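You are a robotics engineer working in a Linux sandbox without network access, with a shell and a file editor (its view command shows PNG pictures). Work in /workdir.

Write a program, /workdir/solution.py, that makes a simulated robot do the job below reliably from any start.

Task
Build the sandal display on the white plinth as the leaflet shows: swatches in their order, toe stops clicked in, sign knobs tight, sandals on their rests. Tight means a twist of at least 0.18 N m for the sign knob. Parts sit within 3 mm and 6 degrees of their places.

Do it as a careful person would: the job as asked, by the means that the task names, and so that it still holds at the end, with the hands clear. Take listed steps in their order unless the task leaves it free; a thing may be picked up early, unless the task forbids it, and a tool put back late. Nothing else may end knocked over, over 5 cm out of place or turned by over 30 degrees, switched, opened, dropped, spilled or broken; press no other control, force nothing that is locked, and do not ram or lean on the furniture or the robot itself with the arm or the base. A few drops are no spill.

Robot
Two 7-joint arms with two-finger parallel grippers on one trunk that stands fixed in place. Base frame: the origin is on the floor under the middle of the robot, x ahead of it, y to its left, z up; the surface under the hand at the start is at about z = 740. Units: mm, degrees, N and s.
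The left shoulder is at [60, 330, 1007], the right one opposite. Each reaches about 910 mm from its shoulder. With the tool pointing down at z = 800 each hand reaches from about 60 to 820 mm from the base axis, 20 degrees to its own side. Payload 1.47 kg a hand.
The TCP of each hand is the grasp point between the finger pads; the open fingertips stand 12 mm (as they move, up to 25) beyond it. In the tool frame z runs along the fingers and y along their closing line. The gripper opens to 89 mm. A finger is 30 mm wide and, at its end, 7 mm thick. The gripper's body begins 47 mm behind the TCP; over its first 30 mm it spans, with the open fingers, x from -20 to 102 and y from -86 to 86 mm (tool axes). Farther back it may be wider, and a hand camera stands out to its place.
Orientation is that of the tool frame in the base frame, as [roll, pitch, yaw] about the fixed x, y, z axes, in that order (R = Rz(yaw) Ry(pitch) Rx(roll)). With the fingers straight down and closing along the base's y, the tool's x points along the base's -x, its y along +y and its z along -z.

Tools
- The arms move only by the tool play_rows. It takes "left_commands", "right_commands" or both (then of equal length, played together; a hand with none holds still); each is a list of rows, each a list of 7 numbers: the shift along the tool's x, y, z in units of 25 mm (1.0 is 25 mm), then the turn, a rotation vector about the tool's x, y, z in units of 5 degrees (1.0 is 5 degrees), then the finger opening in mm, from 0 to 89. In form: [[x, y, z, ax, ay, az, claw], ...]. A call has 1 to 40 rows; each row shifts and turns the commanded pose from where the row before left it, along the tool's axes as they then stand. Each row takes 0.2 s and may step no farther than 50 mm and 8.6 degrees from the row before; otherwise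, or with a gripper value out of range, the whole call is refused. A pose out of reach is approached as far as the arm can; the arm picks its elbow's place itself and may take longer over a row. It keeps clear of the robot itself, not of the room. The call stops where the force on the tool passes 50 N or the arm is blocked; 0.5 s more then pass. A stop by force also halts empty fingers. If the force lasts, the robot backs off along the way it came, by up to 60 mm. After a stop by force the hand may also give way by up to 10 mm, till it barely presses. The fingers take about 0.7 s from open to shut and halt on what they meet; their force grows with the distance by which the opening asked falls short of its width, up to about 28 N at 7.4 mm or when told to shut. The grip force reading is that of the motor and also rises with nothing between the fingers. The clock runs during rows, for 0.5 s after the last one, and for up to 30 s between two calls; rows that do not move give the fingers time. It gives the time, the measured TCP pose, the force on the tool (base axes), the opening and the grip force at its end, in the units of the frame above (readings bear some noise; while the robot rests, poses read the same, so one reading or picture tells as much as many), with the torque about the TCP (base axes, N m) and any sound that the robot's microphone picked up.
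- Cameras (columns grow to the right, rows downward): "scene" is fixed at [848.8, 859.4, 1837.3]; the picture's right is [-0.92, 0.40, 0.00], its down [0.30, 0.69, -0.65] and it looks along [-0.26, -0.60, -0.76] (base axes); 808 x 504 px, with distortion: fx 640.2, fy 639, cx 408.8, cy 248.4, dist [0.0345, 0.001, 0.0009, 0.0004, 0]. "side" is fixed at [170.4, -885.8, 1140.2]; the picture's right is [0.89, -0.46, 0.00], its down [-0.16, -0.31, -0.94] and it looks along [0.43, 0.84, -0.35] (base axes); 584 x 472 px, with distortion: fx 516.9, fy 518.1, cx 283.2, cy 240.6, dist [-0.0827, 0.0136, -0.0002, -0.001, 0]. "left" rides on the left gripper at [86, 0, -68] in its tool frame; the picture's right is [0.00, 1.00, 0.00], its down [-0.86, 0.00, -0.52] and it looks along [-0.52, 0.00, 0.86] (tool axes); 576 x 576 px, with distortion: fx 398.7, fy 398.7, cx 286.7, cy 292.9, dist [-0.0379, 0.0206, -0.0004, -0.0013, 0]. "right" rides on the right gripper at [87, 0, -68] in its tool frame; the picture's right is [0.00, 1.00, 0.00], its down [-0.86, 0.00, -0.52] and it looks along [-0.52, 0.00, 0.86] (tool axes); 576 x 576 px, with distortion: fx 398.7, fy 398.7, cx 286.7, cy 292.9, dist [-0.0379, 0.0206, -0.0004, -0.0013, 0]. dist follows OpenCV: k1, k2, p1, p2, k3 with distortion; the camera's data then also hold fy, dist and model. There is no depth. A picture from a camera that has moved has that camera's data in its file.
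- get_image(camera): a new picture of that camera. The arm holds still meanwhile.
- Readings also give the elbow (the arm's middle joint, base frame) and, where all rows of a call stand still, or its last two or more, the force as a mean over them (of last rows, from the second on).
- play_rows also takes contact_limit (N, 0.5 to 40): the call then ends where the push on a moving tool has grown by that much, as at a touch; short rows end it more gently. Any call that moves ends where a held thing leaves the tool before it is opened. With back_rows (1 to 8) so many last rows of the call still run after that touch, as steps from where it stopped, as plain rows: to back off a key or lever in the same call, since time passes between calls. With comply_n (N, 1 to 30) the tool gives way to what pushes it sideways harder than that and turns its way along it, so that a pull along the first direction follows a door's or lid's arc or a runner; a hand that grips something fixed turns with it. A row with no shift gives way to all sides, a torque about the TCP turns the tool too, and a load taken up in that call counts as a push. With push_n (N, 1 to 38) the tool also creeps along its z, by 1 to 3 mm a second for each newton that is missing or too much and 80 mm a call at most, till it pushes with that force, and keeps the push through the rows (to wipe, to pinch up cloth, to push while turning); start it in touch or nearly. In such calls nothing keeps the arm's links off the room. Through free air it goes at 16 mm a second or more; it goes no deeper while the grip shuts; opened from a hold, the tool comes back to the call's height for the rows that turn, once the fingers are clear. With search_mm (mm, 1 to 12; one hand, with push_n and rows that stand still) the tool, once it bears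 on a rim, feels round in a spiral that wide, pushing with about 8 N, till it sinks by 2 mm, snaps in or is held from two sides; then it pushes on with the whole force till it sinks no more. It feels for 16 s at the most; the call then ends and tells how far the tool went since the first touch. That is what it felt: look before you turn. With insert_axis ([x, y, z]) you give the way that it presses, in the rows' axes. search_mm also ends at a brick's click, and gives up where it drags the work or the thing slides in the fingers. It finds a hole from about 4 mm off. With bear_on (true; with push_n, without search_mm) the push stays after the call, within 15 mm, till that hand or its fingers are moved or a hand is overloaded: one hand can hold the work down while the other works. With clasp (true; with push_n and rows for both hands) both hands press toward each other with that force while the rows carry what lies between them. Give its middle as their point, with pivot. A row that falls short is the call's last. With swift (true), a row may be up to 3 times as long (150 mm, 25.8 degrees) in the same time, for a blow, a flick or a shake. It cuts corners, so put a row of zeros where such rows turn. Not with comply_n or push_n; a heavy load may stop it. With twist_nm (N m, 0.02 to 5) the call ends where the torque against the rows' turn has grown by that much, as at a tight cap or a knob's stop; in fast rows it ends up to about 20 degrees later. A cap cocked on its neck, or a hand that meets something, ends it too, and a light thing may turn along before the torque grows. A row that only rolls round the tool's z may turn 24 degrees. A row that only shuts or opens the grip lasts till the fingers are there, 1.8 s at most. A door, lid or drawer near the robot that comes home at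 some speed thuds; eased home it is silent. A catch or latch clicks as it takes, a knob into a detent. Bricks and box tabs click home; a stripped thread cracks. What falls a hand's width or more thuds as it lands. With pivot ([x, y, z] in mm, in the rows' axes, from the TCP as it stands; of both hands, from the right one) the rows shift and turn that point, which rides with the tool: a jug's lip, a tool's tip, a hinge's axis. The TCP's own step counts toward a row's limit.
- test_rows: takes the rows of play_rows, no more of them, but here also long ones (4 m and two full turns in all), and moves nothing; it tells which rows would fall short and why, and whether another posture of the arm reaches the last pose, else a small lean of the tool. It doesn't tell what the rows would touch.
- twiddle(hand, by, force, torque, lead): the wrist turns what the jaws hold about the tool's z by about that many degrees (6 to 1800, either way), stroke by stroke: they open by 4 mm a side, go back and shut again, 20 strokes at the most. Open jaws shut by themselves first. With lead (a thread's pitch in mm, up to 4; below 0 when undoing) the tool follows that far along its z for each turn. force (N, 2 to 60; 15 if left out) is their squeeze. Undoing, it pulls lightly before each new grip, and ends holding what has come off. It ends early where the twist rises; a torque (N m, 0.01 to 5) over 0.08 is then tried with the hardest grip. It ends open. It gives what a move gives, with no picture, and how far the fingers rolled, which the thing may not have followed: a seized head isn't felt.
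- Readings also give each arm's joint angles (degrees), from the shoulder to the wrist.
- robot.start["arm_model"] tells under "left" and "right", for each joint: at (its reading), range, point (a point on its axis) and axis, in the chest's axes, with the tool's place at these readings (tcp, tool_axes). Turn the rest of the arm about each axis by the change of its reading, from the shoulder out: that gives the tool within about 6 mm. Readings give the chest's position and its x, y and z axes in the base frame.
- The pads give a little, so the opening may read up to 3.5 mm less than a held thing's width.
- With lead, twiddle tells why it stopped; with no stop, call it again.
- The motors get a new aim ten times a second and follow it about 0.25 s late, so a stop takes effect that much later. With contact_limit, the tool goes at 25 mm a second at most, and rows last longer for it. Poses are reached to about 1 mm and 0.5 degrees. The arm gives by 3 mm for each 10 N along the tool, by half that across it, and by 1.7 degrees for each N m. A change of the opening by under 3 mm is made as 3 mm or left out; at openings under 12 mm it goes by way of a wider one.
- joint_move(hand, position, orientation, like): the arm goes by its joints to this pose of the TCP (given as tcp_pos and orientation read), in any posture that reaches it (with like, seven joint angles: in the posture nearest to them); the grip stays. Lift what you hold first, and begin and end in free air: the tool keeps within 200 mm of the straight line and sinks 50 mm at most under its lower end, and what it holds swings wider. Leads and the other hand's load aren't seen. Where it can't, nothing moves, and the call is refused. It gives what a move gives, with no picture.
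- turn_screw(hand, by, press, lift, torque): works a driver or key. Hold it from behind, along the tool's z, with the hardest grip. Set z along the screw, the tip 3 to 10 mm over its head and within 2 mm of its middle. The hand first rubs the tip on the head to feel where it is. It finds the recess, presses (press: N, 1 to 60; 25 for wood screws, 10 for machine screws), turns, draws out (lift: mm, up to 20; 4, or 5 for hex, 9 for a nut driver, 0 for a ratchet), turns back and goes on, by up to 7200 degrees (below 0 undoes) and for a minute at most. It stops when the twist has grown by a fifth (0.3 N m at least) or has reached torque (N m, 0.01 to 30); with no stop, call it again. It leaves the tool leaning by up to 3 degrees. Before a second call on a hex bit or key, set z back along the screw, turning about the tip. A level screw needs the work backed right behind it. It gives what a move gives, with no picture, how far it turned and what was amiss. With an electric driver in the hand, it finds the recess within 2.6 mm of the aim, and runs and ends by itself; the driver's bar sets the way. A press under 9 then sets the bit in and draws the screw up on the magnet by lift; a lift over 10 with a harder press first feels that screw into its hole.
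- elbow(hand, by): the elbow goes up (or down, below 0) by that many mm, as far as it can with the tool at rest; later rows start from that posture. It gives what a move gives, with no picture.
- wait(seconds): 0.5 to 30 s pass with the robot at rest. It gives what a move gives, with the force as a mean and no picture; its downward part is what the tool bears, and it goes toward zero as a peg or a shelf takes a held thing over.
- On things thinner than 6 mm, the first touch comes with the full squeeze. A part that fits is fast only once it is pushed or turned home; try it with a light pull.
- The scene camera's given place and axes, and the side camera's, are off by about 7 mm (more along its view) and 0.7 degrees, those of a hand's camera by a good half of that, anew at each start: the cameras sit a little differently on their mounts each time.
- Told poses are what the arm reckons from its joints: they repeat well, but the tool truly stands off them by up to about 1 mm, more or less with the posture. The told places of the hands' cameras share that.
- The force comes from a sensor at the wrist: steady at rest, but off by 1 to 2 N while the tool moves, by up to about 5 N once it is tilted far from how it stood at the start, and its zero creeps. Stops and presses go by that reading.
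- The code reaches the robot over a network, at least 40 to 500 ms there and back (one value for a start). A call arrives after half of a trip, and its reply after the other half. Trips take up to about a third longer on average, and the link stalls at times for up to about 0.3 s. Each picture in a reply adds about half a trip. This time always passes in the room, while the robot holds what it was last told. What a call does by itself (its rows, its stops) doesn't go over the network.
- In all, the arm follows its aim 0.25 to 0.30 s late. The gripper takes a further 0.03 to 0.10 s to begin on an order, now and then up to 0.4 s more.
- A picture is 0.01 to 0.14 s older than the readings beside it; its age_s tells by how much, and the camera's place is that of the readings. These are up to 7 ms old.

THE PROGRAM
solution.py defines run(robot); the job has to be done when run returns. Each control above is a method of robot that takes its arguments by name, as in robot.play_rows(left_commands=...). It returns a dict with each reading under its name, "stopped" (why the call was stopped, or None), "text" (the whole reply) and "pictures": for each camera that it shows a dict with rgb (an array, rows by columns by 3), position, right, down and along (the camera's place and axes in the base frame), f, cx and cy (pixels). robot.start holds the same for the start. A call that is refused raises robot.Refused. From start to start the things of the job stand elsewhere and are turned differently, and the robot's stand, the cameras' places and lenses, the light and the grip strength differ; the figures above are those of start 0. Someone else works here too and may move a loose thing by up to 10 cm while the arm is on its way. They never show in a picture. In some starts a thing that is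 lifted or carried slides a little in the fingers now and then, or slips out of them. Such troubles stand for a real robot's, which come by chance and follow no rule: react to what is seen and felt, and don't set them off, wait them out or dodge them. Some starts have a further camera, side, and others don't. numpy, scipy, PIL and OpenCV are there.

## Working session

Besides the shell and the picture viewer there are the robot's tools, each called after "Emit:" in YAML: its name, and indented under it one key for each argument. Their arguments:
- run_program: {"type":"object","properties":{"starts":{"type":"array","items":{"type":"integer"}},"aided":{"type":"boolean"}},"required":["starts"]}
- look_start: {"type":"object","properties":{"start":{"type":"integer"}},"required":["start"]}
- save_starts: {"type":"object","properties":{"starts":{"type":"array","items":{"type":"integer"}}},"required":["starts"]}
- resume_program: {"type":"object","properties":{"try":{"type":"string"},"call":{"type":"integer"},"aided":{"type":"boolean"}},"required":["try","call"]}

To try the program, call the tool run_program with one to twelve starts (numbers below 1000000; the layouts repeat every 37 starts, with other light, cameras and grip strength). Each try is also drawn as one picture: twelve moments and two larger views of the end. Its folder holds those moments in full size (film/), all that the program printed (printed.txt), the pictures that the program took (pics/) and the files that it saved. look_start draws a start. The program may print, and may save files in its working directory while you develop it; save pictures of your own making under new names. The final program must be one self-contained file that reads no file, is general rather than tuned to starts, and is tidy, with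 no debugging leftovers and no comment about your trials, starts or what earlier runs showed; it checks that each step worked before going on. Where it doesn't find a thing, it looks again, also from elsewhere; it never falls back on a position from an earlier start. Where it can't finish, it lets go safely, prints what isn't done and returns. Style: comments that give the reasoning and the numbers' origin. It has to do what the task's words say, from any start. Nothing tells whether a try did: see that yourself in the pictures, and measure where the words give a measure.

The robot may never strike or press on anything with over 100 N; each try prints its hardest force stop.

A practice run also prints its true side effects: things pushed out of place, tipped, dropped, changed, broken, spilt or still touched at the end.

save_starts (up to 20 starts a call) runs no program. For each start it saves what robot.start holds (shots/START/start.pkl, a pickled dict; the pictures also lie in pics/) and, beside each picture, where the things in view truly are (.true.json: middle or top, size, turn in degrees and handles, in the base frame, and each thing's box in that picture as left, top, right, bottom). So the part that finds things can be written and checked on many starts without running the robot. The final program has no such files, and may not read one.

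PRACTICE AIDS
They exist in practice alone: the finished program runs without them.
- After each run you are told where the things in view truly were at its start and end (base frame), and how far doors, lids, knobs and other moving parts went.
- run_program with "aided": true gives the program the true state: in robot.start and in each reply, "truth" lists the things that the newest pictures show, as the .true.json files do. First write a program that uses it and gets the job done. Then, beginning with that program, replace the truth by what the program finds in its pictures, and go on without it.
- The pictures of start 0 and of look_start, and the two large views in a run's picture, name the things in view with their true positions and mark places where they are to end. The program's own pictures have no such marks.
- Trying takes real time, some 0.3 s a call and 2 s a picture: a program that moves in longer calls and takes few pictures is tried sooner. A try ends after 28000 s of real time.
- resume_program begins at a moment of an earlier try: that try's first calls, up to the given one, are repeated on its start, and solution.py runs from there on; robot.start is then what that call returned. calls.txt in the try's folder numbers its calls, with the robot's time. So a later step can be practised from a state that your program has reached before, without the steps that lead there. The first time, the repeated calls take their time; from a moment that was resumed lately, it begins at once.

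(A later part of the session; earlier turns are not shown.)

Emit:
run_program:
  starts: [326,332,336,340,341,342,343,344]
  aided: true

```text
start 326: the program ran to its end; ended at 2032 s after 1327 calls; force stops 0; side effects: none; picture: runs/041_start326/film.png
truly, at the start (base frame, mm): yellow leather swatch middle [779.0, -234.0, 761.0], turned -105.0 degrees; black leather swatch middle [710.0, -357.0, 761.0], turned 51.0 degrees; green leather swatch middle [759.0, -188.0, 761.0], turned -144.0 degrees; red leather swatch middle [620.0, -410.0, 752.0], turned -117.0 degrees; blue leather swatch middle [725.0, -240.0, 761.0], turned -76.0 degrees; ticket holder middle [536.0, -422.0, 752.0], turned -180.0 degrees; display ticket middle [453.0, 452.0, 773.0], turned -90.0 degrees; short post middle [615.0, 455.0, 787.0], turned 90.0 degrees; shoe rest middle [564.0, 370.0, 781.0], turned -180.0 degrees; sign pole middle [670.0, 455.0, 853.0], turned 90.0 degrees; chalk two-strap sandal middle [565.0, 266.0, 774.0], turned -180.0 degrees; long post middle [615.0, -365.0, 802.0], turned 90.0 degrees; shoe rest middle [564.0, -280.0, 781.0], turned -180.0 degrees; sign pole middle [670.0, -365.0, 853.0], turned 90.0 degrees; chalk two-strap sandal middle [573.0, -175.0, 774.0], turned 171.0 degrees; display sign middle [753.0, 350.0, 777.0], turned -90.0 degrees
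truly, at the end (base frame, mm): yellow leather swatch middle [471.0, 168.0, 769.0], turned -98.0 degrees; black leather swatch middle [516.0, 168.0, 769.0], turned 42.0 degrees; green leather swatch middle [562.0, 168.0, 769.0], turned -120.0 degrees; red leather swatch middle [608.0, 168.0, 769.0], turned -125.0 degrees; blue leather swatch middle [655.0, 168.0, 769.0], turned -77.0 degrees; ticket holder middle [463.0, -68.0, 770.0], turned -90.0 degrees; display ticket middle [462.0, -68.0, 793.0], turned -90.0 degrees; short post middle [594.0, 95.0, 802.0], turned 90.0 degrees; shoe rest middle [572.0, 95.0, 839.0], turned -180.0 degrees; sign pole middle [734.0, 163.0, 867.0], turned 87.0 degrees; chalk two-strap sandal middle [588.0, 94.0, 872.0], turned 180.0 degrees; long post middle [594.0, -4.0, 817.0], turned 90.0 degrees; shoe rest middle [571.0, -4.0, 869.0], turned -180.0 degrees; sign pole middle [734.0, -73.0, 868.0], turned 177.0 degrees; chalk two-strap sandal middle [588.0, -3.0, 902.0], turned -180.0 degrees; display sign middle [734.0, 45.0, 928.0], turned -90.0 degrees
Setback: the ticket did not come along.
Setback: the short post did not come along.
The left sign knob is tight, at 0.26 N m after 6.2 turns.
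The right sign knob is tight, at 0.27 N m after 6.7 turns.
DONE cpu 159 t 2032 calls 1327

start 332: the program ran to its end; ended at 307 s after 172 calls; force stops 0; side effects: none; picture: runs/041_start332/film.png
truly, at the start (base frame, mm): yellow leather swatch middle [722.0, -283.0, 761.0], turned -52.0 degrees; black leather swatch middle [549.0, -559.0, 752.0], turned -23.0 degrees; green leather swatch middle [718.0, -363.0, 761.0], turned 104.0 degrees; red leather swatch middle [698.0, -490.0, 761.0], turned -58.0 degrees; blue leather swatch middle [676.0, -367.0, 761.0], turned 176.0 degrees; ticket holder middle [359.0, -521.0, 753.0], turned -96.0 degrees; display ticket middle [403.0, 302.0, 773.0], turned -90.0 degrees; short post middle [565.0, 305.0, 787.0], turned 90.0 degrees; shoe rest middle [483.0, 225.0, 773.0], turned 174.0 degrees; sign pole middle [620.0, 305.0, 853.0], turned 90.0 degrees; chalk two-strap sandal middle [515.0, 116.0, 774.0], turned -180.0 degrees; long post middle [565.0, -515.0, 802.0], turned 90.0 degrees; shoe rest middle [514.0, -430.0, 781.0], turned -180.0 degrees; sign pole middle [620.0, -515.0, 853.0], turned 90.0 degrees; chalk two-strap sandal middle [515.0, -325.0, 774.0], turned -180.0 degrees; display sign middle [703.0, 200.0, 777.0], turned -90.0 degrees
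truly, at the end (base frame, mm): yellow leather swatch middle [722.0, -283.0, 761.0], turned -52.0 degrees; black leather swatch middle [549.0, -559.0, 752.0], turned -23.0 degrees; green leather swatch middle [718.0, -363.0, 761.0], turned 104.0 degrees; red leather swatch middle [698.0, -490.0, 761.0], turned -58.0 degrees; blue leather swatch middle [609.0, -441.0, 761.0], turned 175.0 degrees; ticket holder middle [359.0, -521.0, 753.0], turned -96.0 degrees; display ticket middle [403.0, 302.0, 773.0], turned -90.0 degrees; short post middle [565.0, 305.0, 787.0], turned 90.0 degrees; shoe rest middle [483.0, 225.0, 773.0], turned 174.0 degrees; sign pole middle [620.0, 305.0, 853.0], turned 90.0 degrees; chalk two-strap sandal middle [515.0, 116.0, 774.0], turned -180.0 degrees; long post middle [565.0, -515.0, 802.0], turned 90.0 degrees; shoe rest middle [514.0, -430.0, 781.0], turned -180.0 degrees; sign pole middle [620.0, -515.0, 853.0], turned 90.0 degrees; chalk two-strap sandal middle [515.0, -325.0, 774.0], turned -180.0 degrees; display sign middle [703.0, 200.0, 777.0], turned -90.0 degrees
Setback: the fingers did not get the blue swatch.
Setback: no grip brings the blue swatch to its place.
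Setback: no grip brings the blue swatch to its place.
Setback: no grip brings the blue swatch to its place.
Setback: no grip brings the blue swatch to its place.
Setback: no grip brings the blue swatch to its place.
FAILED at 1 swatch 1 of 5: Trouble('no grip brings the blue swatch to its place') cpu 178 t 306 calls 172

start 336: the program ran to its end; ended at 780 s after 513 calls; force stops 0; side effects: none; picture: runs/041_start336/film.png
truly, at the start (base frame, mm): yellow leather swatch middle [662.0, -238.0, 761.0], turned 138.0 degrees; black leather swatch middle [636.0, -420.0, 761.0], turned -84.0 degrees; green leather swatch middle [698.0, -323.0, 756.0], turned -100.0 degrees; red leather swatch middle [565.0, -459.0, 752.0], turned -70.0 degrees; blue leather swatch middle [646.0, -283.0, 761.0], turned -174.0 degrees; ticket holder middle [497.0, -466.0, 757.0], turned -25.0 degrees; display ticket middle [353.0, 402.0, 773.0], turned -90.0 degrees; short post middle [515.0, 405.0, 787.0], turned 90.0 degrees; shoe rest middle [464.0, 320.0, 781.0], turned -180.0 degrees; sign pole middle [570.0, 405.0, 853.0], turned 90.0 degrees; chalk two-strap sandal middle [465.0, 216.0, 774.0], turned -180.0 degrees; long post middle [515.0, -415.0, 802.0], turned 90.0 degrees; shoe rest middle [464.0, -330.0, 781.0], turned -180.0 degrees; sign pole middle [570.0, -415.0, 853.0], turned 90.0 degrees; chalk two-strap sandal middle [465.0, -225.0, 774.0], turned -180.0 degrees; display sign middle [653.0, 300.0, 777.0], turned -90.0 degrees
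truly, at the end (base frame, mm): yellow leather swatch middle [370.0, 117.0, 769.0], turned 117.0 degrees; black leather swatch middle [416.0, 116.0, 769.0], turned -83.0 degrees; green leather swatch middle [462.0, 117.0, 769.0], turned -88.0 degrees; red leather swatch middle [507.0, 117.0, 769.0], turned 179.0 degrees; blue leather swatch middle [554.0, 118.0, 769.0], turned -165.0 degrees; ticket holder middle [364.0, -120.0, 770.0], turned 90.0 degrees; display ticket middle [366.0, -119.0, 793.0], turned -90.0 degrees; short post middle [515.0, 405.0, 787.0], turned 90.0 degrees; shoe rest middle [464.0, 320.0, 781.0], turned -180.0 degrees; sign pole middle [570.0, 405.0, 853.0], turned 90.0 degrees; chalk two-strap sandal middle [465.0, 216.0, 774.0], turned -180.0 degrees; long post middle [515.0, -415.0, 802.0], turned 90.0 degrees; shoe rest middle [464.0, -330.0, 781.0], turned -180.0 degrees; sign pole middle [570.0, -415.0, 853.0], turned 90.0 degrees; chalk two-strap sandal middle [466.0, -225.0, 774.0], turned -180.0 degrees; display sign middle [653.0, 300.0, 777.0], turned -90.0 degrees
Setback: the right arm did not get there: stopped in row 13 (right hand): the held thing left the tool; the commanded pose is now the measured one.
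FAILED at 7 ticket: Trouble('the ticket does not stay upright') cpu 148 t 780 calls 513

start 340: the program ran to its end; ended at 1666 s after 1058 calls; force stops 0; side effects: none; picture: runs/041_start340/film.png
truly, at the start (base frame, mm): yellow leather swatch middle [666.0, -197.0, 761.0], turned -168.0 degrees; black leather swatch middle [707.0, -247.0, 753.0], turned 93.0 degrees; green leather swatch middle [604.0, -380.0, 761.0], turned 91.0 degrees; red leather swatch middle [717.0, -373.0, 753.0], turned 96.0 degrees; blue leather swatch middle [609.0, -140.0, 761.0], turned -171.0 degrees; ticket holder middle [401.0, -430.0, 752.0], turned 2.0 degrees; display ticket middle [353.0, 452.0, 773.0], turned -90.0 degrees; short post middle [515.0, 455.0, 787.0], turned 90.0 degrees; shoe rest middle [464.0, 370.0, 781.0], turned -180.0 degrees; sign pole middle [570.0, 455.0, 853.0], turned 90.0 degrees; chalk two-strap sandal middle [465.0, 266.0, 774.0], turned -180.0 degrees; long post middle [515.0, -365.0, 802.0], turned 90.0 degrees; shoe rest middle [464.0, -280.0, 781.0], turned -180.0 degrees; sign pole middle [570.0, -365.0, 853.0], turned 90.0 degrees; chalk two-strap sandal middle [465.0, -175.0, 774.0], turned -180.0 degrees; display sign middle [653.0, 350.0, 777.0], turned -90.0 degrees
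truly, at the end (base frame, mm): yellow leather swatch middle [370.0, 167.0, 769.0], turned -170.0 degrees; black leather swatch middle [417.0, 167.0, 769.0], turned 171.0 degrees; green leather swatch middle [462.0, 167.0, 769.0], turned 84.0 degrees; red leather swatch middle [508.0, 168.0, 769.0], turned 34.0 degrees; blue leather swatch middle [553.0, 169.0, 769.0], turned -167.0 degrees; ticket holder middle [363.0, -69.0, 770.0], turned 90.0 degrees; display ticket middle [362.0, -68.0, 793.0], turned -90.0 degrees; short post middle [494.0, 95.0, 802.0], turned 90.0 degrees; shoe rest middle [472.0, 95.0, 839.0], turned 180.0 degrees; sign pole middle [634.0, 163.0, 867.0], turned 88.0 degrees; chalk two-strap sandal middle [489.0, 94.0, 872.0], turned 179.0 degrees; long post middle [494.0, -5.0, 817.0], turned 90.0 degrees; shoe rest middle [471.0, -5.0, 869.0], turned -180.0 degrees; sign pole middle [634.0, -73.0, 867.0], turned 87.0 degrees; chalk two-strap sandal middle [486.0, -4.0, 902.0], turned -179.0 degrees; display sign middle [635.0, 45.0, 928.0], turned -90.0 degrees
The left sign knob is tight, at 0.25 N m after 6.2 turns.
The right sign knob is tight, at 0.25 N m after 6.2 turns.
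DONE cpu 197 t 1666 calls 1058

start 341: the program ran to its end; ended at 1459 s after 895 calls; force stops 0; side effects: none; picture: runs/041_start341/film.png
truly, at the start (base frame, mm): yellow leather swatch middle [612.0, -91.0, 761.0], turned 21.0 degrees; black leather swatch middle [698.0, -265.0, 752.0], turned -13.0 degrees; green leather swatch middle [629.0, -317.0, 761.0], turned -100.0 degrees; red leather swatch middle [657.0, -79.0, 761.0], turned -99.0 degrees; blue leather swatch middle [653.0, -207.0, 761.0], turned 90.0 degrees; ticket holder middle [407.0, -309.0, 762.0], turned 179.0 degrees; display ticket middle [353.0, 502.0, 773.0], turned -90.0 degrees; short post middle [515.0, 505.0, 787.0], turned 90.0 degrees; shoe rest middle [464.0, 420.0, 781.0], turned -180.0 degrees; sign pole middle [570.0, 505.0, 853.0], turned 90.0 degrees; chalk two-strap sandal middle [493.0, 307.0, 774.0], turned -4.0 degrees; long post middle [515.0, -315.0, 802.0], turned 90.0 degrees; shoe rest middle [464.0, -230.0, 781.0], turned -180.0 degrees; sign pole middle [570.0, -315.0, 853.0], turned 90.0 degrees; chalk two-strap sandal middle [465.0, -125.0, 774.0], turned -180.0 degrees; display sign middle [653.0, 400.0, 777.0], turned -90.0 degrees
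truly, at the end (base frame, mm): yellow leather swatch middle [370.0, 223.0, 769.0], turned 21.0 degrees; black leather swatch middle [416.0, 223.0, 769.0], turned -19.0 degrees; green leather swatch middle [462.0, 222.0, 769.0], turned -110.0 degrees; red leather swatch middle [508.0, 222.0, 769.0], turned -50.0 degrees; blue leather swatch middle [554.0, 222.0, 769.0], turned 95.0 degrees; ticket holder middle [362.0, -14.0, 770.0], turned 90.0 degrees; display ticket middle [362.0, -14.0, 793.0], turned -90.0 degrees; short post middle [494.0, 149.0, 802.0], turned 90.0 degrees; shoe rest middle [472.0, 150.0, 839.0], turned 180.0 degrees; sign pole middle [635.0, 217.0, 867.0], turned 88.0 degrees; chalk two-strap sandal middle [490.0, 150.0, 872.0], turned 179.0 degrees; long post middle [494.0, 49.0, 817.0], turned 90.0 degrees; shoe rest middle [471.0, 50.0, 869.0], turned 180.0 degrees; sign pole middle [634.0, -19.0, 867.0], turned 87.0 degrees; chalk two-strap sandal middle [487.0, 46.0, 902.0], turned -180.0 degrees; display sign middle [634.0, 99.0, 928.0], turned -91.0 degrees
The left sign knob is tight, at 0.25 N m after 6.1 turns.
The right sign knob is tight, at 0.27 N m after 6.3 turns.
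DONE cpu 125 t 1459 calls 895

start 342: the program ran to its end; ended at 1547 s after 1016 calls; force stops 0; side effects: none; picture: runs/041_start342/film.png
truly, at the start (base frame, mm): yellow leather swatch middle [703.0, -95.0, 761.0], turned 90.0 degrees; black leather swatch middle [748.0, -347.0, 752.0], turned -36.0 degrees; green leather swatch middle [727.0, -147.0, 761.0], turned -97.0 degrees; red leather swatch middle [672.0, -260.0, 761.0], turned 136.0 degrees; blue leather swatch middle [670.0, -140.0, 761.0], turned -178.0 degrees; ticket holder middle [402.0, -327.0, 762.0], turned -33.0 degrees; display ticket middle [403.0, 502.0, 773.0], turned -90.0 degrees; short post middle [565.0, 505.0, 787.0], turned 90.0 degrees; shoe rest middle [514.0, 420.0, 781.0], turned -180.0 degrees; sign pole middle [620.0, 505.0, 853.0], turned 90.0 degrees; chalk two-strap sandal middle [515.0, 315.0, 774.0], turned -180.0 degrees; long post middle [565.0, -315.0, 802.0], turned 90.0 degrees; shoe rest middle [514.0, -230.0, 781.0], turned -180.0 degrees; sign pole middle [620.0, -315.0, 853.0], turned 90.0 degrees; chalk two-strap sandal middle [476.0, -132.0, 774.0], turned 175.0 degrees; display sign middle [703.0, 400.0, 777.0], turned -90.0 degrees
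truly, at the end (base frame, mm): yellow leather swatch middle [420.0, 217.0, 769.0], turned 85.0 degrees; black leather swatch middle [466.0, 217.0, 769.0], turned -4.0 degrees; green leather swatch middle [513.0, 217.0, 769.0], turned -92.0 degrees; red leather swatch middle [558.0, 218.0, 769.0], turned -149.0 degrees; blue leather swatch middle [604.0, 218.0, 769.0], turned -177.0 degrees; ticket holder middle [414.0, -19.0, 770.0], turned -90.0 degrees; display ticket middle [413.0, -18.0, 793.0], turned -90.0 degrees; short post middle [544.0, 145.0, 802.0], turned 90.0 degrees; shoe rest middle [522.0, 145.0, 839.0], turned 180.0 degrees; sign pole middle [684.0, 213.0, 867.0], turned 88.0 degrees; chalk two-strap sandal middle [539.0, 145.0, 872.0], turned 179.0 degrees; long post middle [544.0, 45.0, 817.0], turned 90.0 degrees; shoe rest middle [521.0, 46.0, 869.0], turned -180.0 degrees; sign pole middle [684.0, -23.0, 867.0], turned 88.0 degrees; chalk two-strap sandal middle [537.0, 46.0, 902.0], turned 180.0 degrees; display sign middle [685.0, 95.0, 928.0], turned -90.0 degrees
The left sign knob is tight, at 0.25 N m after 6.1 turns.
The right sign knob is tight, at 0.27 N m after 6.2 turns.
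DONE cpu 120 t 1547 calls 1016

start 343: the program ran to its end; ended at 1920 s after 1177 calls; force stops 0; side effects: none; picture: runs/041_start343/film.png
truly, at the start (base frame, mm): yellow leather swatch middle [780.0, 110.0, 761.0], turned -166.0 degrees; black leather swatch middle [799.0, -387.0, 752.0], turned 137.0 degrees; green leather swatch middle [753.0, -201.0, 761.0], turned 90.0 degrees; red leather swatch middle [479.0, -409.0, 752.0], turned -110.0 degrees; blue leather swatch middle [777.0, -255.0, 761.0], turned 36.0 degrees; ticket holder middle [615.0, -428.0, 752.0], turned -9.0 degrees; display ticket middle [453.0, 452.0, 773.0], turned -90.0 degrees; short post middle [615.0, 455.0, 787.0], turned 90.0 degrees; shoe rest middle [564.0, 370.0, 781.0], turned -180.0 degrees; sign pole middle [670.0, 455.0, 853.0], turned 90.0 degrees; chalk two-strap sandal middle [565.0, 266.0, 774.0], turned -180.0 degrees; long post middle [615.0, -365.0, 802.0], turned 90.0 degrees; shoe rest middle [564.0, -280.0, 781.0], turned -180.0 degrees; sign pole middle [670.0, -365.0, 853.0], turned 90.0 degrees; chalk two-strap sandal middle [527.0, -182.0, 774.0], turned -176.0 degrees; display sign middle [753.0, 350.0, 777.0], turned -90.0 degrees
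truly, at the end (base frame, mm): yellow leather swatch middle [470.0, 168.0, 769.0], turned -159.0 degrees; black leather swatch middle [516.0, 167.0, 769.0], turned 138.0 degrees; green leather swatch middle [563.0, 167.0, 769.0], turned 115.0 degrees; red leather swatch middle [609.0, 167.0, 769.0], turned -116.0 degrees; blue leather swatch middle [655.0, 167.0, 769.0], turned 42.0 degrees; ticket holder middle [464.0, -69.0, 770.0], turned 90.0 degrees; display ticket middle [463.0, -68.0, 793.0], turned -90.0 degrees; short post middle [594.0, 95.0, 802.0], turned 90.0 degrees; shoe rest middle [572.0, 96.0, 839.0], turned -180.0 degrees; sign pole middle [734.0, 163.0, 867.0], turned 87.0 degrees; chalk two-strap sandal middle [588.0, 96.0, 872.0], turned 180.0 degrees; long post middle [594.0, -5.0, 817.0], turned 90.0 degrees; shoe rest middle [571.0, -5.0, 869.0], turned -180.0 degrees; sign pole middle [734.0, -73.0, 867.0], turned 88.0 degrees; chalk two-strap sandal middle [588.0, -5.0, 902.0], turned -180.0 degrees; display sign middle [735.0, 46.0, 928.0], turned -90.0 degrees
The left sign knob is tight, at 0.24 N m after 6.1 turns.
The right sign knob is tight, at 0.27 N m after 6.1 turns.
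DONE cpu 147 t 1920 calls 1177

start 344: the program ran to its end; ended at 1919 s after 1134 calls; force stops 0; side effects: none; picture: runs/041_start344/film.png
truly, at the start (base frame, mm): yellow leather swatch middle [762.0, -254.0, 761.0], turned 108.0 degrees; black leather swatch middle [798.0, -378.0, 752.0], turned -172.0 degrees; green leather swatch middle [725.0, -474.0, 761.0], turned 165.0 degrees; red leather swatch middle [503.0, -533.0, 752.0], turned -148.0 degrees; blue leather swatch middle [716.0, -385.0, 761.0], turned -49.0 degrees; ticket holder middle [673.0, -510.0, 758.0], turned 93.0 degrees; display ticket middle [453.0, 352.0, 773.0], turned -90.0 degrees; short post middle [615.0, 355.0, 787.0], turned 90.0 degrees; shoe rest middle [564.0, 270.0, 781.0], turned -180.0 degrees; sign pole middle [670.0, 355.0, 853.0], turned 90.0 degrees; chalk two-strap sandal middle [565.0, 166.0, 774.0], turned -180.0 degrees; long post middle [615.0, -465.0, 802.0], turned 90.0 degrees; shoe rest middle [564.0, -380.0, 781.0], turned -180.0 degrees; sign pole middle [670.0, -465.0, 853.0], turned 90.0 degrees; chalk two-strap sandal middle [565.0, -275.0, 774.0], turned -180.0 degrees; display sign middle [753.0, 250.0, 777.0], turned -90.0 degrees
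truly, at the end (base frame, mm): yellow leather swatch middle [470.0, 67.0, 769.0], turned 111.0 degrees; black leather swatch middle [516.0, 68.0, 769.0], turned -157.0 degrees; green leather swatch middle [562.0, 67.0, 769.0], turned 178.0 degrees; red leather swatch middle [608.0, 67.0, 769.0], turned -140.0 degrees; blue leather swatch middle [654.0, 67.0, 769.0], turned -34.0 degrees; ticket holder middle [463.0, -169.0, 770.0], turned 90.0 degrees; display ticket middle [463.0, -170.0, 793.0], turned -90.0 degrees; short post middle [594.0, -5.0, 802.0], turned 90.0 degrees; shoe rest middle [572.0, -5.0, 839.0], turned 180.0 degrees; sign pole middle [734.0, 63.0, 867.0], turned 88.0 degrees; chalk two-strap sandal middle [587.0, -5.0, 872.0], turned -180.0 degrees; long post middle [594.0, -105.0, 817.0], turned 90.0 degrees; shoe rest middle [571.0, -106.0, 869.0], turned -180.0 degrees; sign pole middle [734.0, -173.0, 867.0], turned 87.0 degrees; chalk two-strap sandal middle [588.0, -107.0, 902.0], turned -180.0 degrees; display sign middle [735.0, -54.0, 928.0], turned -90.0 degrees
The left sign knob is tight, at 0.26 N m after 6.2 turns.
The right sign knob is tight, at 0.25 N m after 6.1 turns.
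DONE cpu 138 t 1918 calls 1134
```

```bash
cd /workdir; head -60 runs/041_start332/log.txt | cut -c1-220; echo; grep -n "ticket" runs/041_start336/log.txt | cut -c1-200 | sed -n 1,90p
```

```text
   0    0 ===== 0 finding the plinth and the parts, and reading the leaflet
  84  113 kit [ 545.  -104.9  764.6] 0.01 [764.764, 764.7] [array([-0. , -0.8, -0. ]), array([0. , 0.8, 0. ])]
  84  113 spot sign 0.79 (array([158.2, 305.1,  12.2]), 0.7, 0.0, '{err [ 0.1  0.3 -0.3] tilt 1/0 yaw 0/-90}')
  84  113 spot right sandal 0.75 (array([ -29.6, -219.8,   13.1]), 0.9, -0.4, '{err [ 0.9 -0.1 -0.4] tilt 1/0 yaw -0/-180}')
  84  113 spot left sandal 0.73 (array([-30.2, 219.2,  12.8]), 1.4, 0.4, '{err [ 0.2 -1.2 -0.6] tilt 1/0 yaw 0/-180}')
  84  113 spot red swatch 0.87 (array([ 153. , -385.5,   -3.5]), 0.8, -3.9, '{err [ 0.1 -0.4 -0. ] tilt 1/0 yaw -4/-58}')
  84  113 spot green swatch 0.86 (array([ 173.1, -258.4,   -3.3]), 0.5, 2.4, '{err [ 0.1 -0.2  0.2] tilt 0/0 yaw 2/104}')
  84  113 spot blue swatch 0.84 (array([ 131. , -262.4,   -3. ]), 0.2, 2.1, '{err [ 0.  -0.2  0.5] tilt 0/0 yaw 2/176}')
  84  113 spot yellow swatch 0.76 (array([ 177.1, -178.3,   -3.7]), 0.7, 137.6, '{err [ 0.1 -0.1 -0.2] tilt 1/0 yaw 138/-52}')
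  84  113 spot left sign knob 0.89 (array([-81.1, 418.6,  -6.7]), 1.8, -98.1, '')
  84  113 spot black swatch 0.73 (array([   4.3, -454.3,  -12.7]), 2.8, 51.5, '{err [ 0.3 -0.2 -0.1] tilt 3/0 yaw 52/-23}')
  84  113 spot right sign knob 0.71 (array([ -84.3, -454.2,  -11.2]), 88.9, -174.6, '')
  84  113 spot ticket holder 0.66 (array([-186.3, -416.4,  -10.9]), 0.3, -6.8, '{err [-0.2 -0.3  0.7] tilt 0/0 yaw -7/-96}')
  88  148 leaflet [241.2 -12.3 -21.7] -3.5 0.64
  91  152 order [0 1 2 3 4] 0.99
  91  152 ===== 1 swatch 1 of 5
  97  160 examine blue swatch [('blue swatch', 0.83, 0), ('blue swatch', 0.81, 0)]
  97  160 doubles [249. 194.]
  97  160 located blue swatch (array([ 131.2, -262.1,   -3.2]), 0.4, 0.7, '{err [0.2 0.1 0.3] tilt 0/0 yaw 1/176}')
  97  160 miss blue swatch 391.3 -7.3 0.4 {err [0.2 0.1 0.3] tilt 0/0 yaw 1/176}
  98  160 plan blue swatch right 2.8 grip 26 [ 0.  0. 38.] 0 open 42.0 headings 31 30 way True
 101  166 confirm blue swatch 0.74 229.27 [ 0.3 -0.2 -0. ] [-0.1  0.1 -0. ]
 103  170 gripped blue swatch 0.0 26 {err [ 0.6 -0.   0.2] tilt 0/0 yaw 31/176}
 105  173 TROUBLE the fingers did not get the blue swatch
 111  179 examine blue swatch [('blue swatch', 0.02, 1)]
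 115  187 examine blue swatch [('blue swatch', 0.02, 1)]
 121  192 plinth 0.75 [-0.3  0.3 -0. ] -0.05
 131  203 search blue swatch [(0.18, array([  67., -358.,   23.]))]
 142  222 search blue swatch [(0.6, array([  65., -337.,   -3.]))]
 148  231 examine blue swatch [('blue swatch', 0.67, 0), ('blue swatch', 0.65, 0)]
 148  231 doubles [150.  85.]
 148  231 located blue swatch (array([  64.8, -336.6,   -3.6]), 0.2, -3.7, '{err [ 0.9 -0.5 -0.1] tilt 0/0 yaw -4/175}')
 148  231 miss blue swatch 459.1 -7.6 0.2 {err [ 0.9 -0.5 -0.1] tilt 0/0 yaw -4/175}
 148  231 TROUBLE no grip brings the blue swatch to its place
 154  254 plinth 0.75 [-0.  -0.4 -0. ] -0.1
 160  263 examine blue swatch [('blue swatch', 0.66, 0), ('blue swatch', 0.65, 0)]
 160  263 doubles [147.  90.]
 160  263 located blue swatch (array([  64.8, -336.7,   -3.5]), 0.5, -3.8, '{err [ 0.9 -0.6  0. ] tilt 1/0 yaw -4/175}')
 160  263 miss blue swatch 459.2 -7.5 0.5 {err [ 0.9 -0.6  0. ] tilt 1/0 yaw -4/175}
 160  263 TROUBLE no grip brings the blue swatch to its place
 160  263 miss blue swatch 459.2 -7.5 0.5 {err [ 0.9 -0.6  0. ] tilt 1/0 yaw -4/175}
 160  263 TROUBLE no grip brings the blue swatch to its place
 166  298 plinth 0.74 [-0.2 -0.3 -0. ] -0.08
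 172  306 examine blue swatch [('blue swatch', 0.64, 1), ('blue swatch', 0.63, 1)]
 172  306 doubles [146.  89.]
 172  306 located blue swatch (array([  64.8, -336.7,   -3.4]), 1.1, -0.7, '{err [ 0.9 -0.6  0.1] tilt 1/0 yaw -1/175}')
 172  306 miss blue swatch 459.2 -7.5 1.0 {err [ 0.9 -0.6  0.1] tilt 1/0 yaw -1/175}
 172  306 TROUBLE no grip brings the blue swatch to its place
 172  306 miss blue swatch 459.2 -7.5 1.0 {err [ 0.9 -0.6  0.1] tilt 1/0 yaw -1/175}
 172  306 TROUBLE no grip brings the blue swatch to its place
 172  306 Traceback (most recent call last):
  File "solution.py", line 3106, in run
    work()
    ~~~~^^
  File "solution.py", line 2765, in set_swatch
    self.bring(part, self.on_plinth(part, *WELLS[k], -SEAT_DEPTH, SEAT_DEPTH))
    ~~~~~~~~~~^^^^^^^^^^^^^^^^^^^^^^^^^^^^^^^^^^^^^^^^^^^^^^^^^^^^^^^^^^^^^^^^
  File "solution.py", line 2678, in bring
    errand = self.next_errand(part, place, regripped)
  File "solution.py", line 2407, in next_errand

13:  85  119 spot ticket holder 0.59 (array([   2.7, -462.6,   -9.7]), 29.1, 64.5, '{err [-0.4 -1.5 -2.7] tilt 29/29 yaw 64/-25}')
125: 301  486 ===== 6 ticket holder
126: 309  499 examine ticket holder [('ticket holder', 0.56, 34), ('ticket holder', 0.42, 12), ('ticket holder', 0.22, 66), ('right sign knob', 0.42, 56), ('right sign knob', 0.38, 89)]
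128: 309  499 located ticket holder (array([   2.4, -461. ,   -4.8]), 34.8, 64.5, '{err [-0.7  1.1  2.1] tilt 35/29 yaw 64/-25}')
129: 309  499 miss ticket holder 371.9 -10.2 72.8 {err [-0.7  1.1  2.1] tilt 35/29 yaw 64/-25}
130: 310  499 plan ticket holder right 1.6 grip 24 [ 0.   0.  38.3] 0 open 40.0 headings 17 15 way True
131: 313  513 confirm ticket holder 0.5 652.88 [ 1.3 -1.2 -0.3] [ 0.1 -0.1  0.3]
132: 320  522 gripped ticket holder 24.4 24 {err [ 0.7 -0.1  1.8] tilt 35/29 yaw -115/-25}
134: 325  529 in hand ticket holder 0.43 0.43 552 sunk -0.4 -0.9 {err [0.1 1.9 2.4] tilt 0/5 yaw -75/15} {err [0.2 1.6 2.8] tilt 1/5 yaw -75/15}
138: 333  538 confirm ticket holder 0.75 631.6 [-0.8 -1.8  0.1] [0.2 0.1 0.2]
139: 333  538 miss ticket holder 72.0 8.0 74.8 {err [-0.6  0.3 -0.7] tilt 0/0 yaw -75/15}
140: 334  538 plan ticket holder right 2.3 grip 24 [ 0.   0.  38.3] 0 open 40.0 headings 16 90 way True
141: 337  541 confirm ticket holder 0.77 648.65 [-0.2 -0.   0. ] [-0.1  0.1  0.1]
142: 340  546 gripped ticket holder 24.1 24 {err [-0.8  0.3 -0.6] tilt 0/0 yaw -75/15}
144: 344  550 in hand ticket holder 0.44 0.57 532 sunk 1.0 4.3 {err [-1.7  1.6  2.5] tilt 0/1 yaw -0/90} {err [-1.   1.4  1.4] tilt 4/1 yaw -0/90}
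151: 354  565 confirm ticket holder 0.83 559.98 [-0.3 -0.3  0.1] [ 0.1 -0.2 -0. ]
152: 354  565 miss ticket holder 0.5 0.1 0.2 {err [-1.2 -0.4 -0.6] tilt 0/0 yaw -0/90}
153: 354  565 ===== 7 ticket
154: 354  565 miss ticket 521.1 -19.9 4.1 {err [-1.6 -0.8 -0.4] tilt 4/4 yaw -0/-90}
155: 355  565 plan ticket right 5.9 grip 2 [ -0.  -12.3  47.3] 30 open 18.0 headings 105 137 way True
156: 358  569 confirm ticket 0.67 161.41 [ 0.5  0.4 -0. ] [-0.   0.2 -0. ]
157: 364  578 gripped ticket 1.7 2 {err [-1.  -0.4 -0.4] tilt 4/4 yaw -0/-90}
159: 368  583 in hand ticket 0.71 0.7 78 sunk 3.8 0.3 {err [-1.3 -0.4  0.4] tilt 0/0 yaw -0/-90} {err [-0.7 -0.5 -3.4] tilt 0/0 yaw -0/-90}
160: 368  583 confirm ticket holder 0.4 176.71 [0.4 0.3 0. ] [-0.   0.   0.3]
167: 377  610 confirm ticket 0.75 161.03 [-1.4 -0.9  0. ] [ 0.2 -0.6 -0. ]
168: 377  610 miss ticket 1.8 0.0 0.6 {err [-1.4 -0.1 -0.5] tilt 1/4 yaw 0/-90}
169: 380  613 confirm ticket holder 0.57 477.34 [ 1. -1.  0.] [0.  0.  0.1]
170: 380  613 ticket lean -4.53 0.74 {err [-0.2 -0.5 -0.7] tilt 4/4 yaw 0/-90}
171: 381  613 plan ticket right 0.0 grip 2 [ 0.   0.  50.6] 0 open 18.0 headings 90 90 way True
172: 390  626 miss ticket 0.3 -0.0 0.0 {err [ 1.6 -0.1 -0.6] tilt 0/4 yaw 0/-90}
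175: 401  643 confirm ticket holder 0.54 465.68 [0.7 0.4 0. ] [-0.   0.  -0.1]
176: 401  643 ticket lean -6.09 0.73 {err [-0.8  0.6 -0.7] tilt 6/7 yaw 0/-90}
177: 402  643 plan ticket right 0.0 grip 2 [ 0.   0.  50.6] 0 open 18.0 headings -90 -90 way True
178: 411  656 miss ticket 0.7 -0.0 0.0 {err [ 1.7  0.3 -0.6] tilt 0/7 yaw 0/-90}
179: 414  659 confirm ticket holder 0.57 476.63 [ 0.2 -0.   0. ] [-0.  0. -0.]
180: 414  659 ticket lean -2.79 0.65 {err [ 0.2  0.4 -0.6] tilt 2/2 yaw 0/-90}
181: 415  659 plan ticket right 0.0 grip 2 [ 0.   0.  50.6] 0 open 18.0 headings -90 -90 way True
182: 424  672 miss ticket 0.9 -0.0 0.0 {err [ 2.1  0.3 -0.6] tilt 0/2 yaw 0/-90}
183: 427  674 confirm ticket holder 0.49 386.1 [-0.2 -0.   0. ] [0.  0.  0.1]
184: 427  674 ticket lean 4.55 0.65 {err [-0.6 -0.1 -0.7] tilt 4/4 yaw 0/-90}
185: 428  674 plan ticket right 0.0 grip 2 [ 0.   0.  50.6] 0 open 18.0 headings -90 -90 way True
186: 437  688 miss ticket 0.6 -0.0 0.0 {err [-1.4 -0.8 -0.6] tilt 0/4 yaw 0/-90}
187: 440  690 confirm ticket holder 0.46 475.91 [0.1 0.  0. ] [-0.  0. -0.]
188: 440  690 ticket lean -4.59 0.7 {err [-0.2  0.8 -0.6] tilt 5/5 yaw 0/-90}
189: 441  690 plan ticket right 0.0 grip 2 [ 0.   0.  50.6] 0 open 18.0 headings -90 -90 way True
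190: 450  703 miss ticket 0.9 -0.0 0.0 {err [ 2.   0.3 -0.6] tilt 0/5 yaw 0/-90}
191: 453  706 confirm ticket holder 0.49 385.4 [-0.1 -0.   0. ] [-0.   0.   0.1]
192: 453  706 ticket lean 6.63 0.68 {err [-0.1 -0.2 -0.7] tilt 6/7 yaw 0/-90}
193: 454  706 plan ticket right 0.0 grip 2 [ 0.   0.  50.6] 0 open 18.0 headings -90 -90 way True
194: 463  719 miss ticket 0.5 -0.0 0.0 {err [-1.6 -0.8 -0.6] tilt 0/7 yaw 0/-90}
195: 466  722 confirm ticket holder 0.69 390.27 [-0.1  0.1  0. ] [-0.  0. -0.]
196: 466  722 ticket lean -3.34 0.66 {err [-0.1  0.  -0.6] tilt 3/3 yaw 0/-90}
197: 467  722 plan ticket right 0.0 grip 2 [ 0.   0.  50.6] 0 open 18.0 headings -90 -90 way True
198: 476  735 miss ticket 0.7 -0.0 0.0 {err [ 1.6 -0.6 -0.6] tilt 0/3 yaw 0/-90}
199: 479  737 confirm ticket holder 0.51 475.18 [ 0.2 -0.1  0. ] [-0.   0.  -0.1]
200: 479  737 ticket lean 5.57 0.67 {err [-0.3  0.7 -0.7] tilt 5/5 yaw 0/-90}
201: 480  737 plan ticket right 0.0 grip 2 [ 0.   0.  50.6] 0 open 18.0 headings -90 -90 way True
202: 487  748 miss ticket 0.3 -0.0 0.0 {err [-1.6  0.3 -0.5] tilt 0/5 yaw 0/-90}
203: 490  751 confirm ticket holder 0.56 477.23 [ 0.1 -0.2  0. ] [-0.   0.  -0.1]
204: 490  751 ticket lean -3.11 0.67 {err [ 0.2  0.5 -0.6] tilt 3/3 yaw 0/-90}
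205: 491  751 plan ticket right 0.0 grip 2 [ 0.   0.  50.6] 0 open 18.0 headings -90 -90 way True
206: 500  764 miss ticket 0.5 -0.0 0.0 {err [ 1.7  0.  -0.5] tilt 0/3 yaw 0/-90}
207: 503  767 confirm ticket holder 0.45 476.47 [-0.2  0.4  0. ] [-0.  -0.   0.1]
208: 503  767 ticket lean -4.28 0.7 {err [-0.2  1.  -0.6] tilt 4/5 yaw 0/-90}
209: 504  767 plan ticket right 0.0 grip 2 [ 0.   0.  50.6] 0 open 18.0 headings -90 -90 way True
214:  File "solution.py", line 2789, in set_ticket
215:    raise Trouble('the ticket does not stay upright')
216:<run_path>.Trouble: the ticket does not stay upright
```

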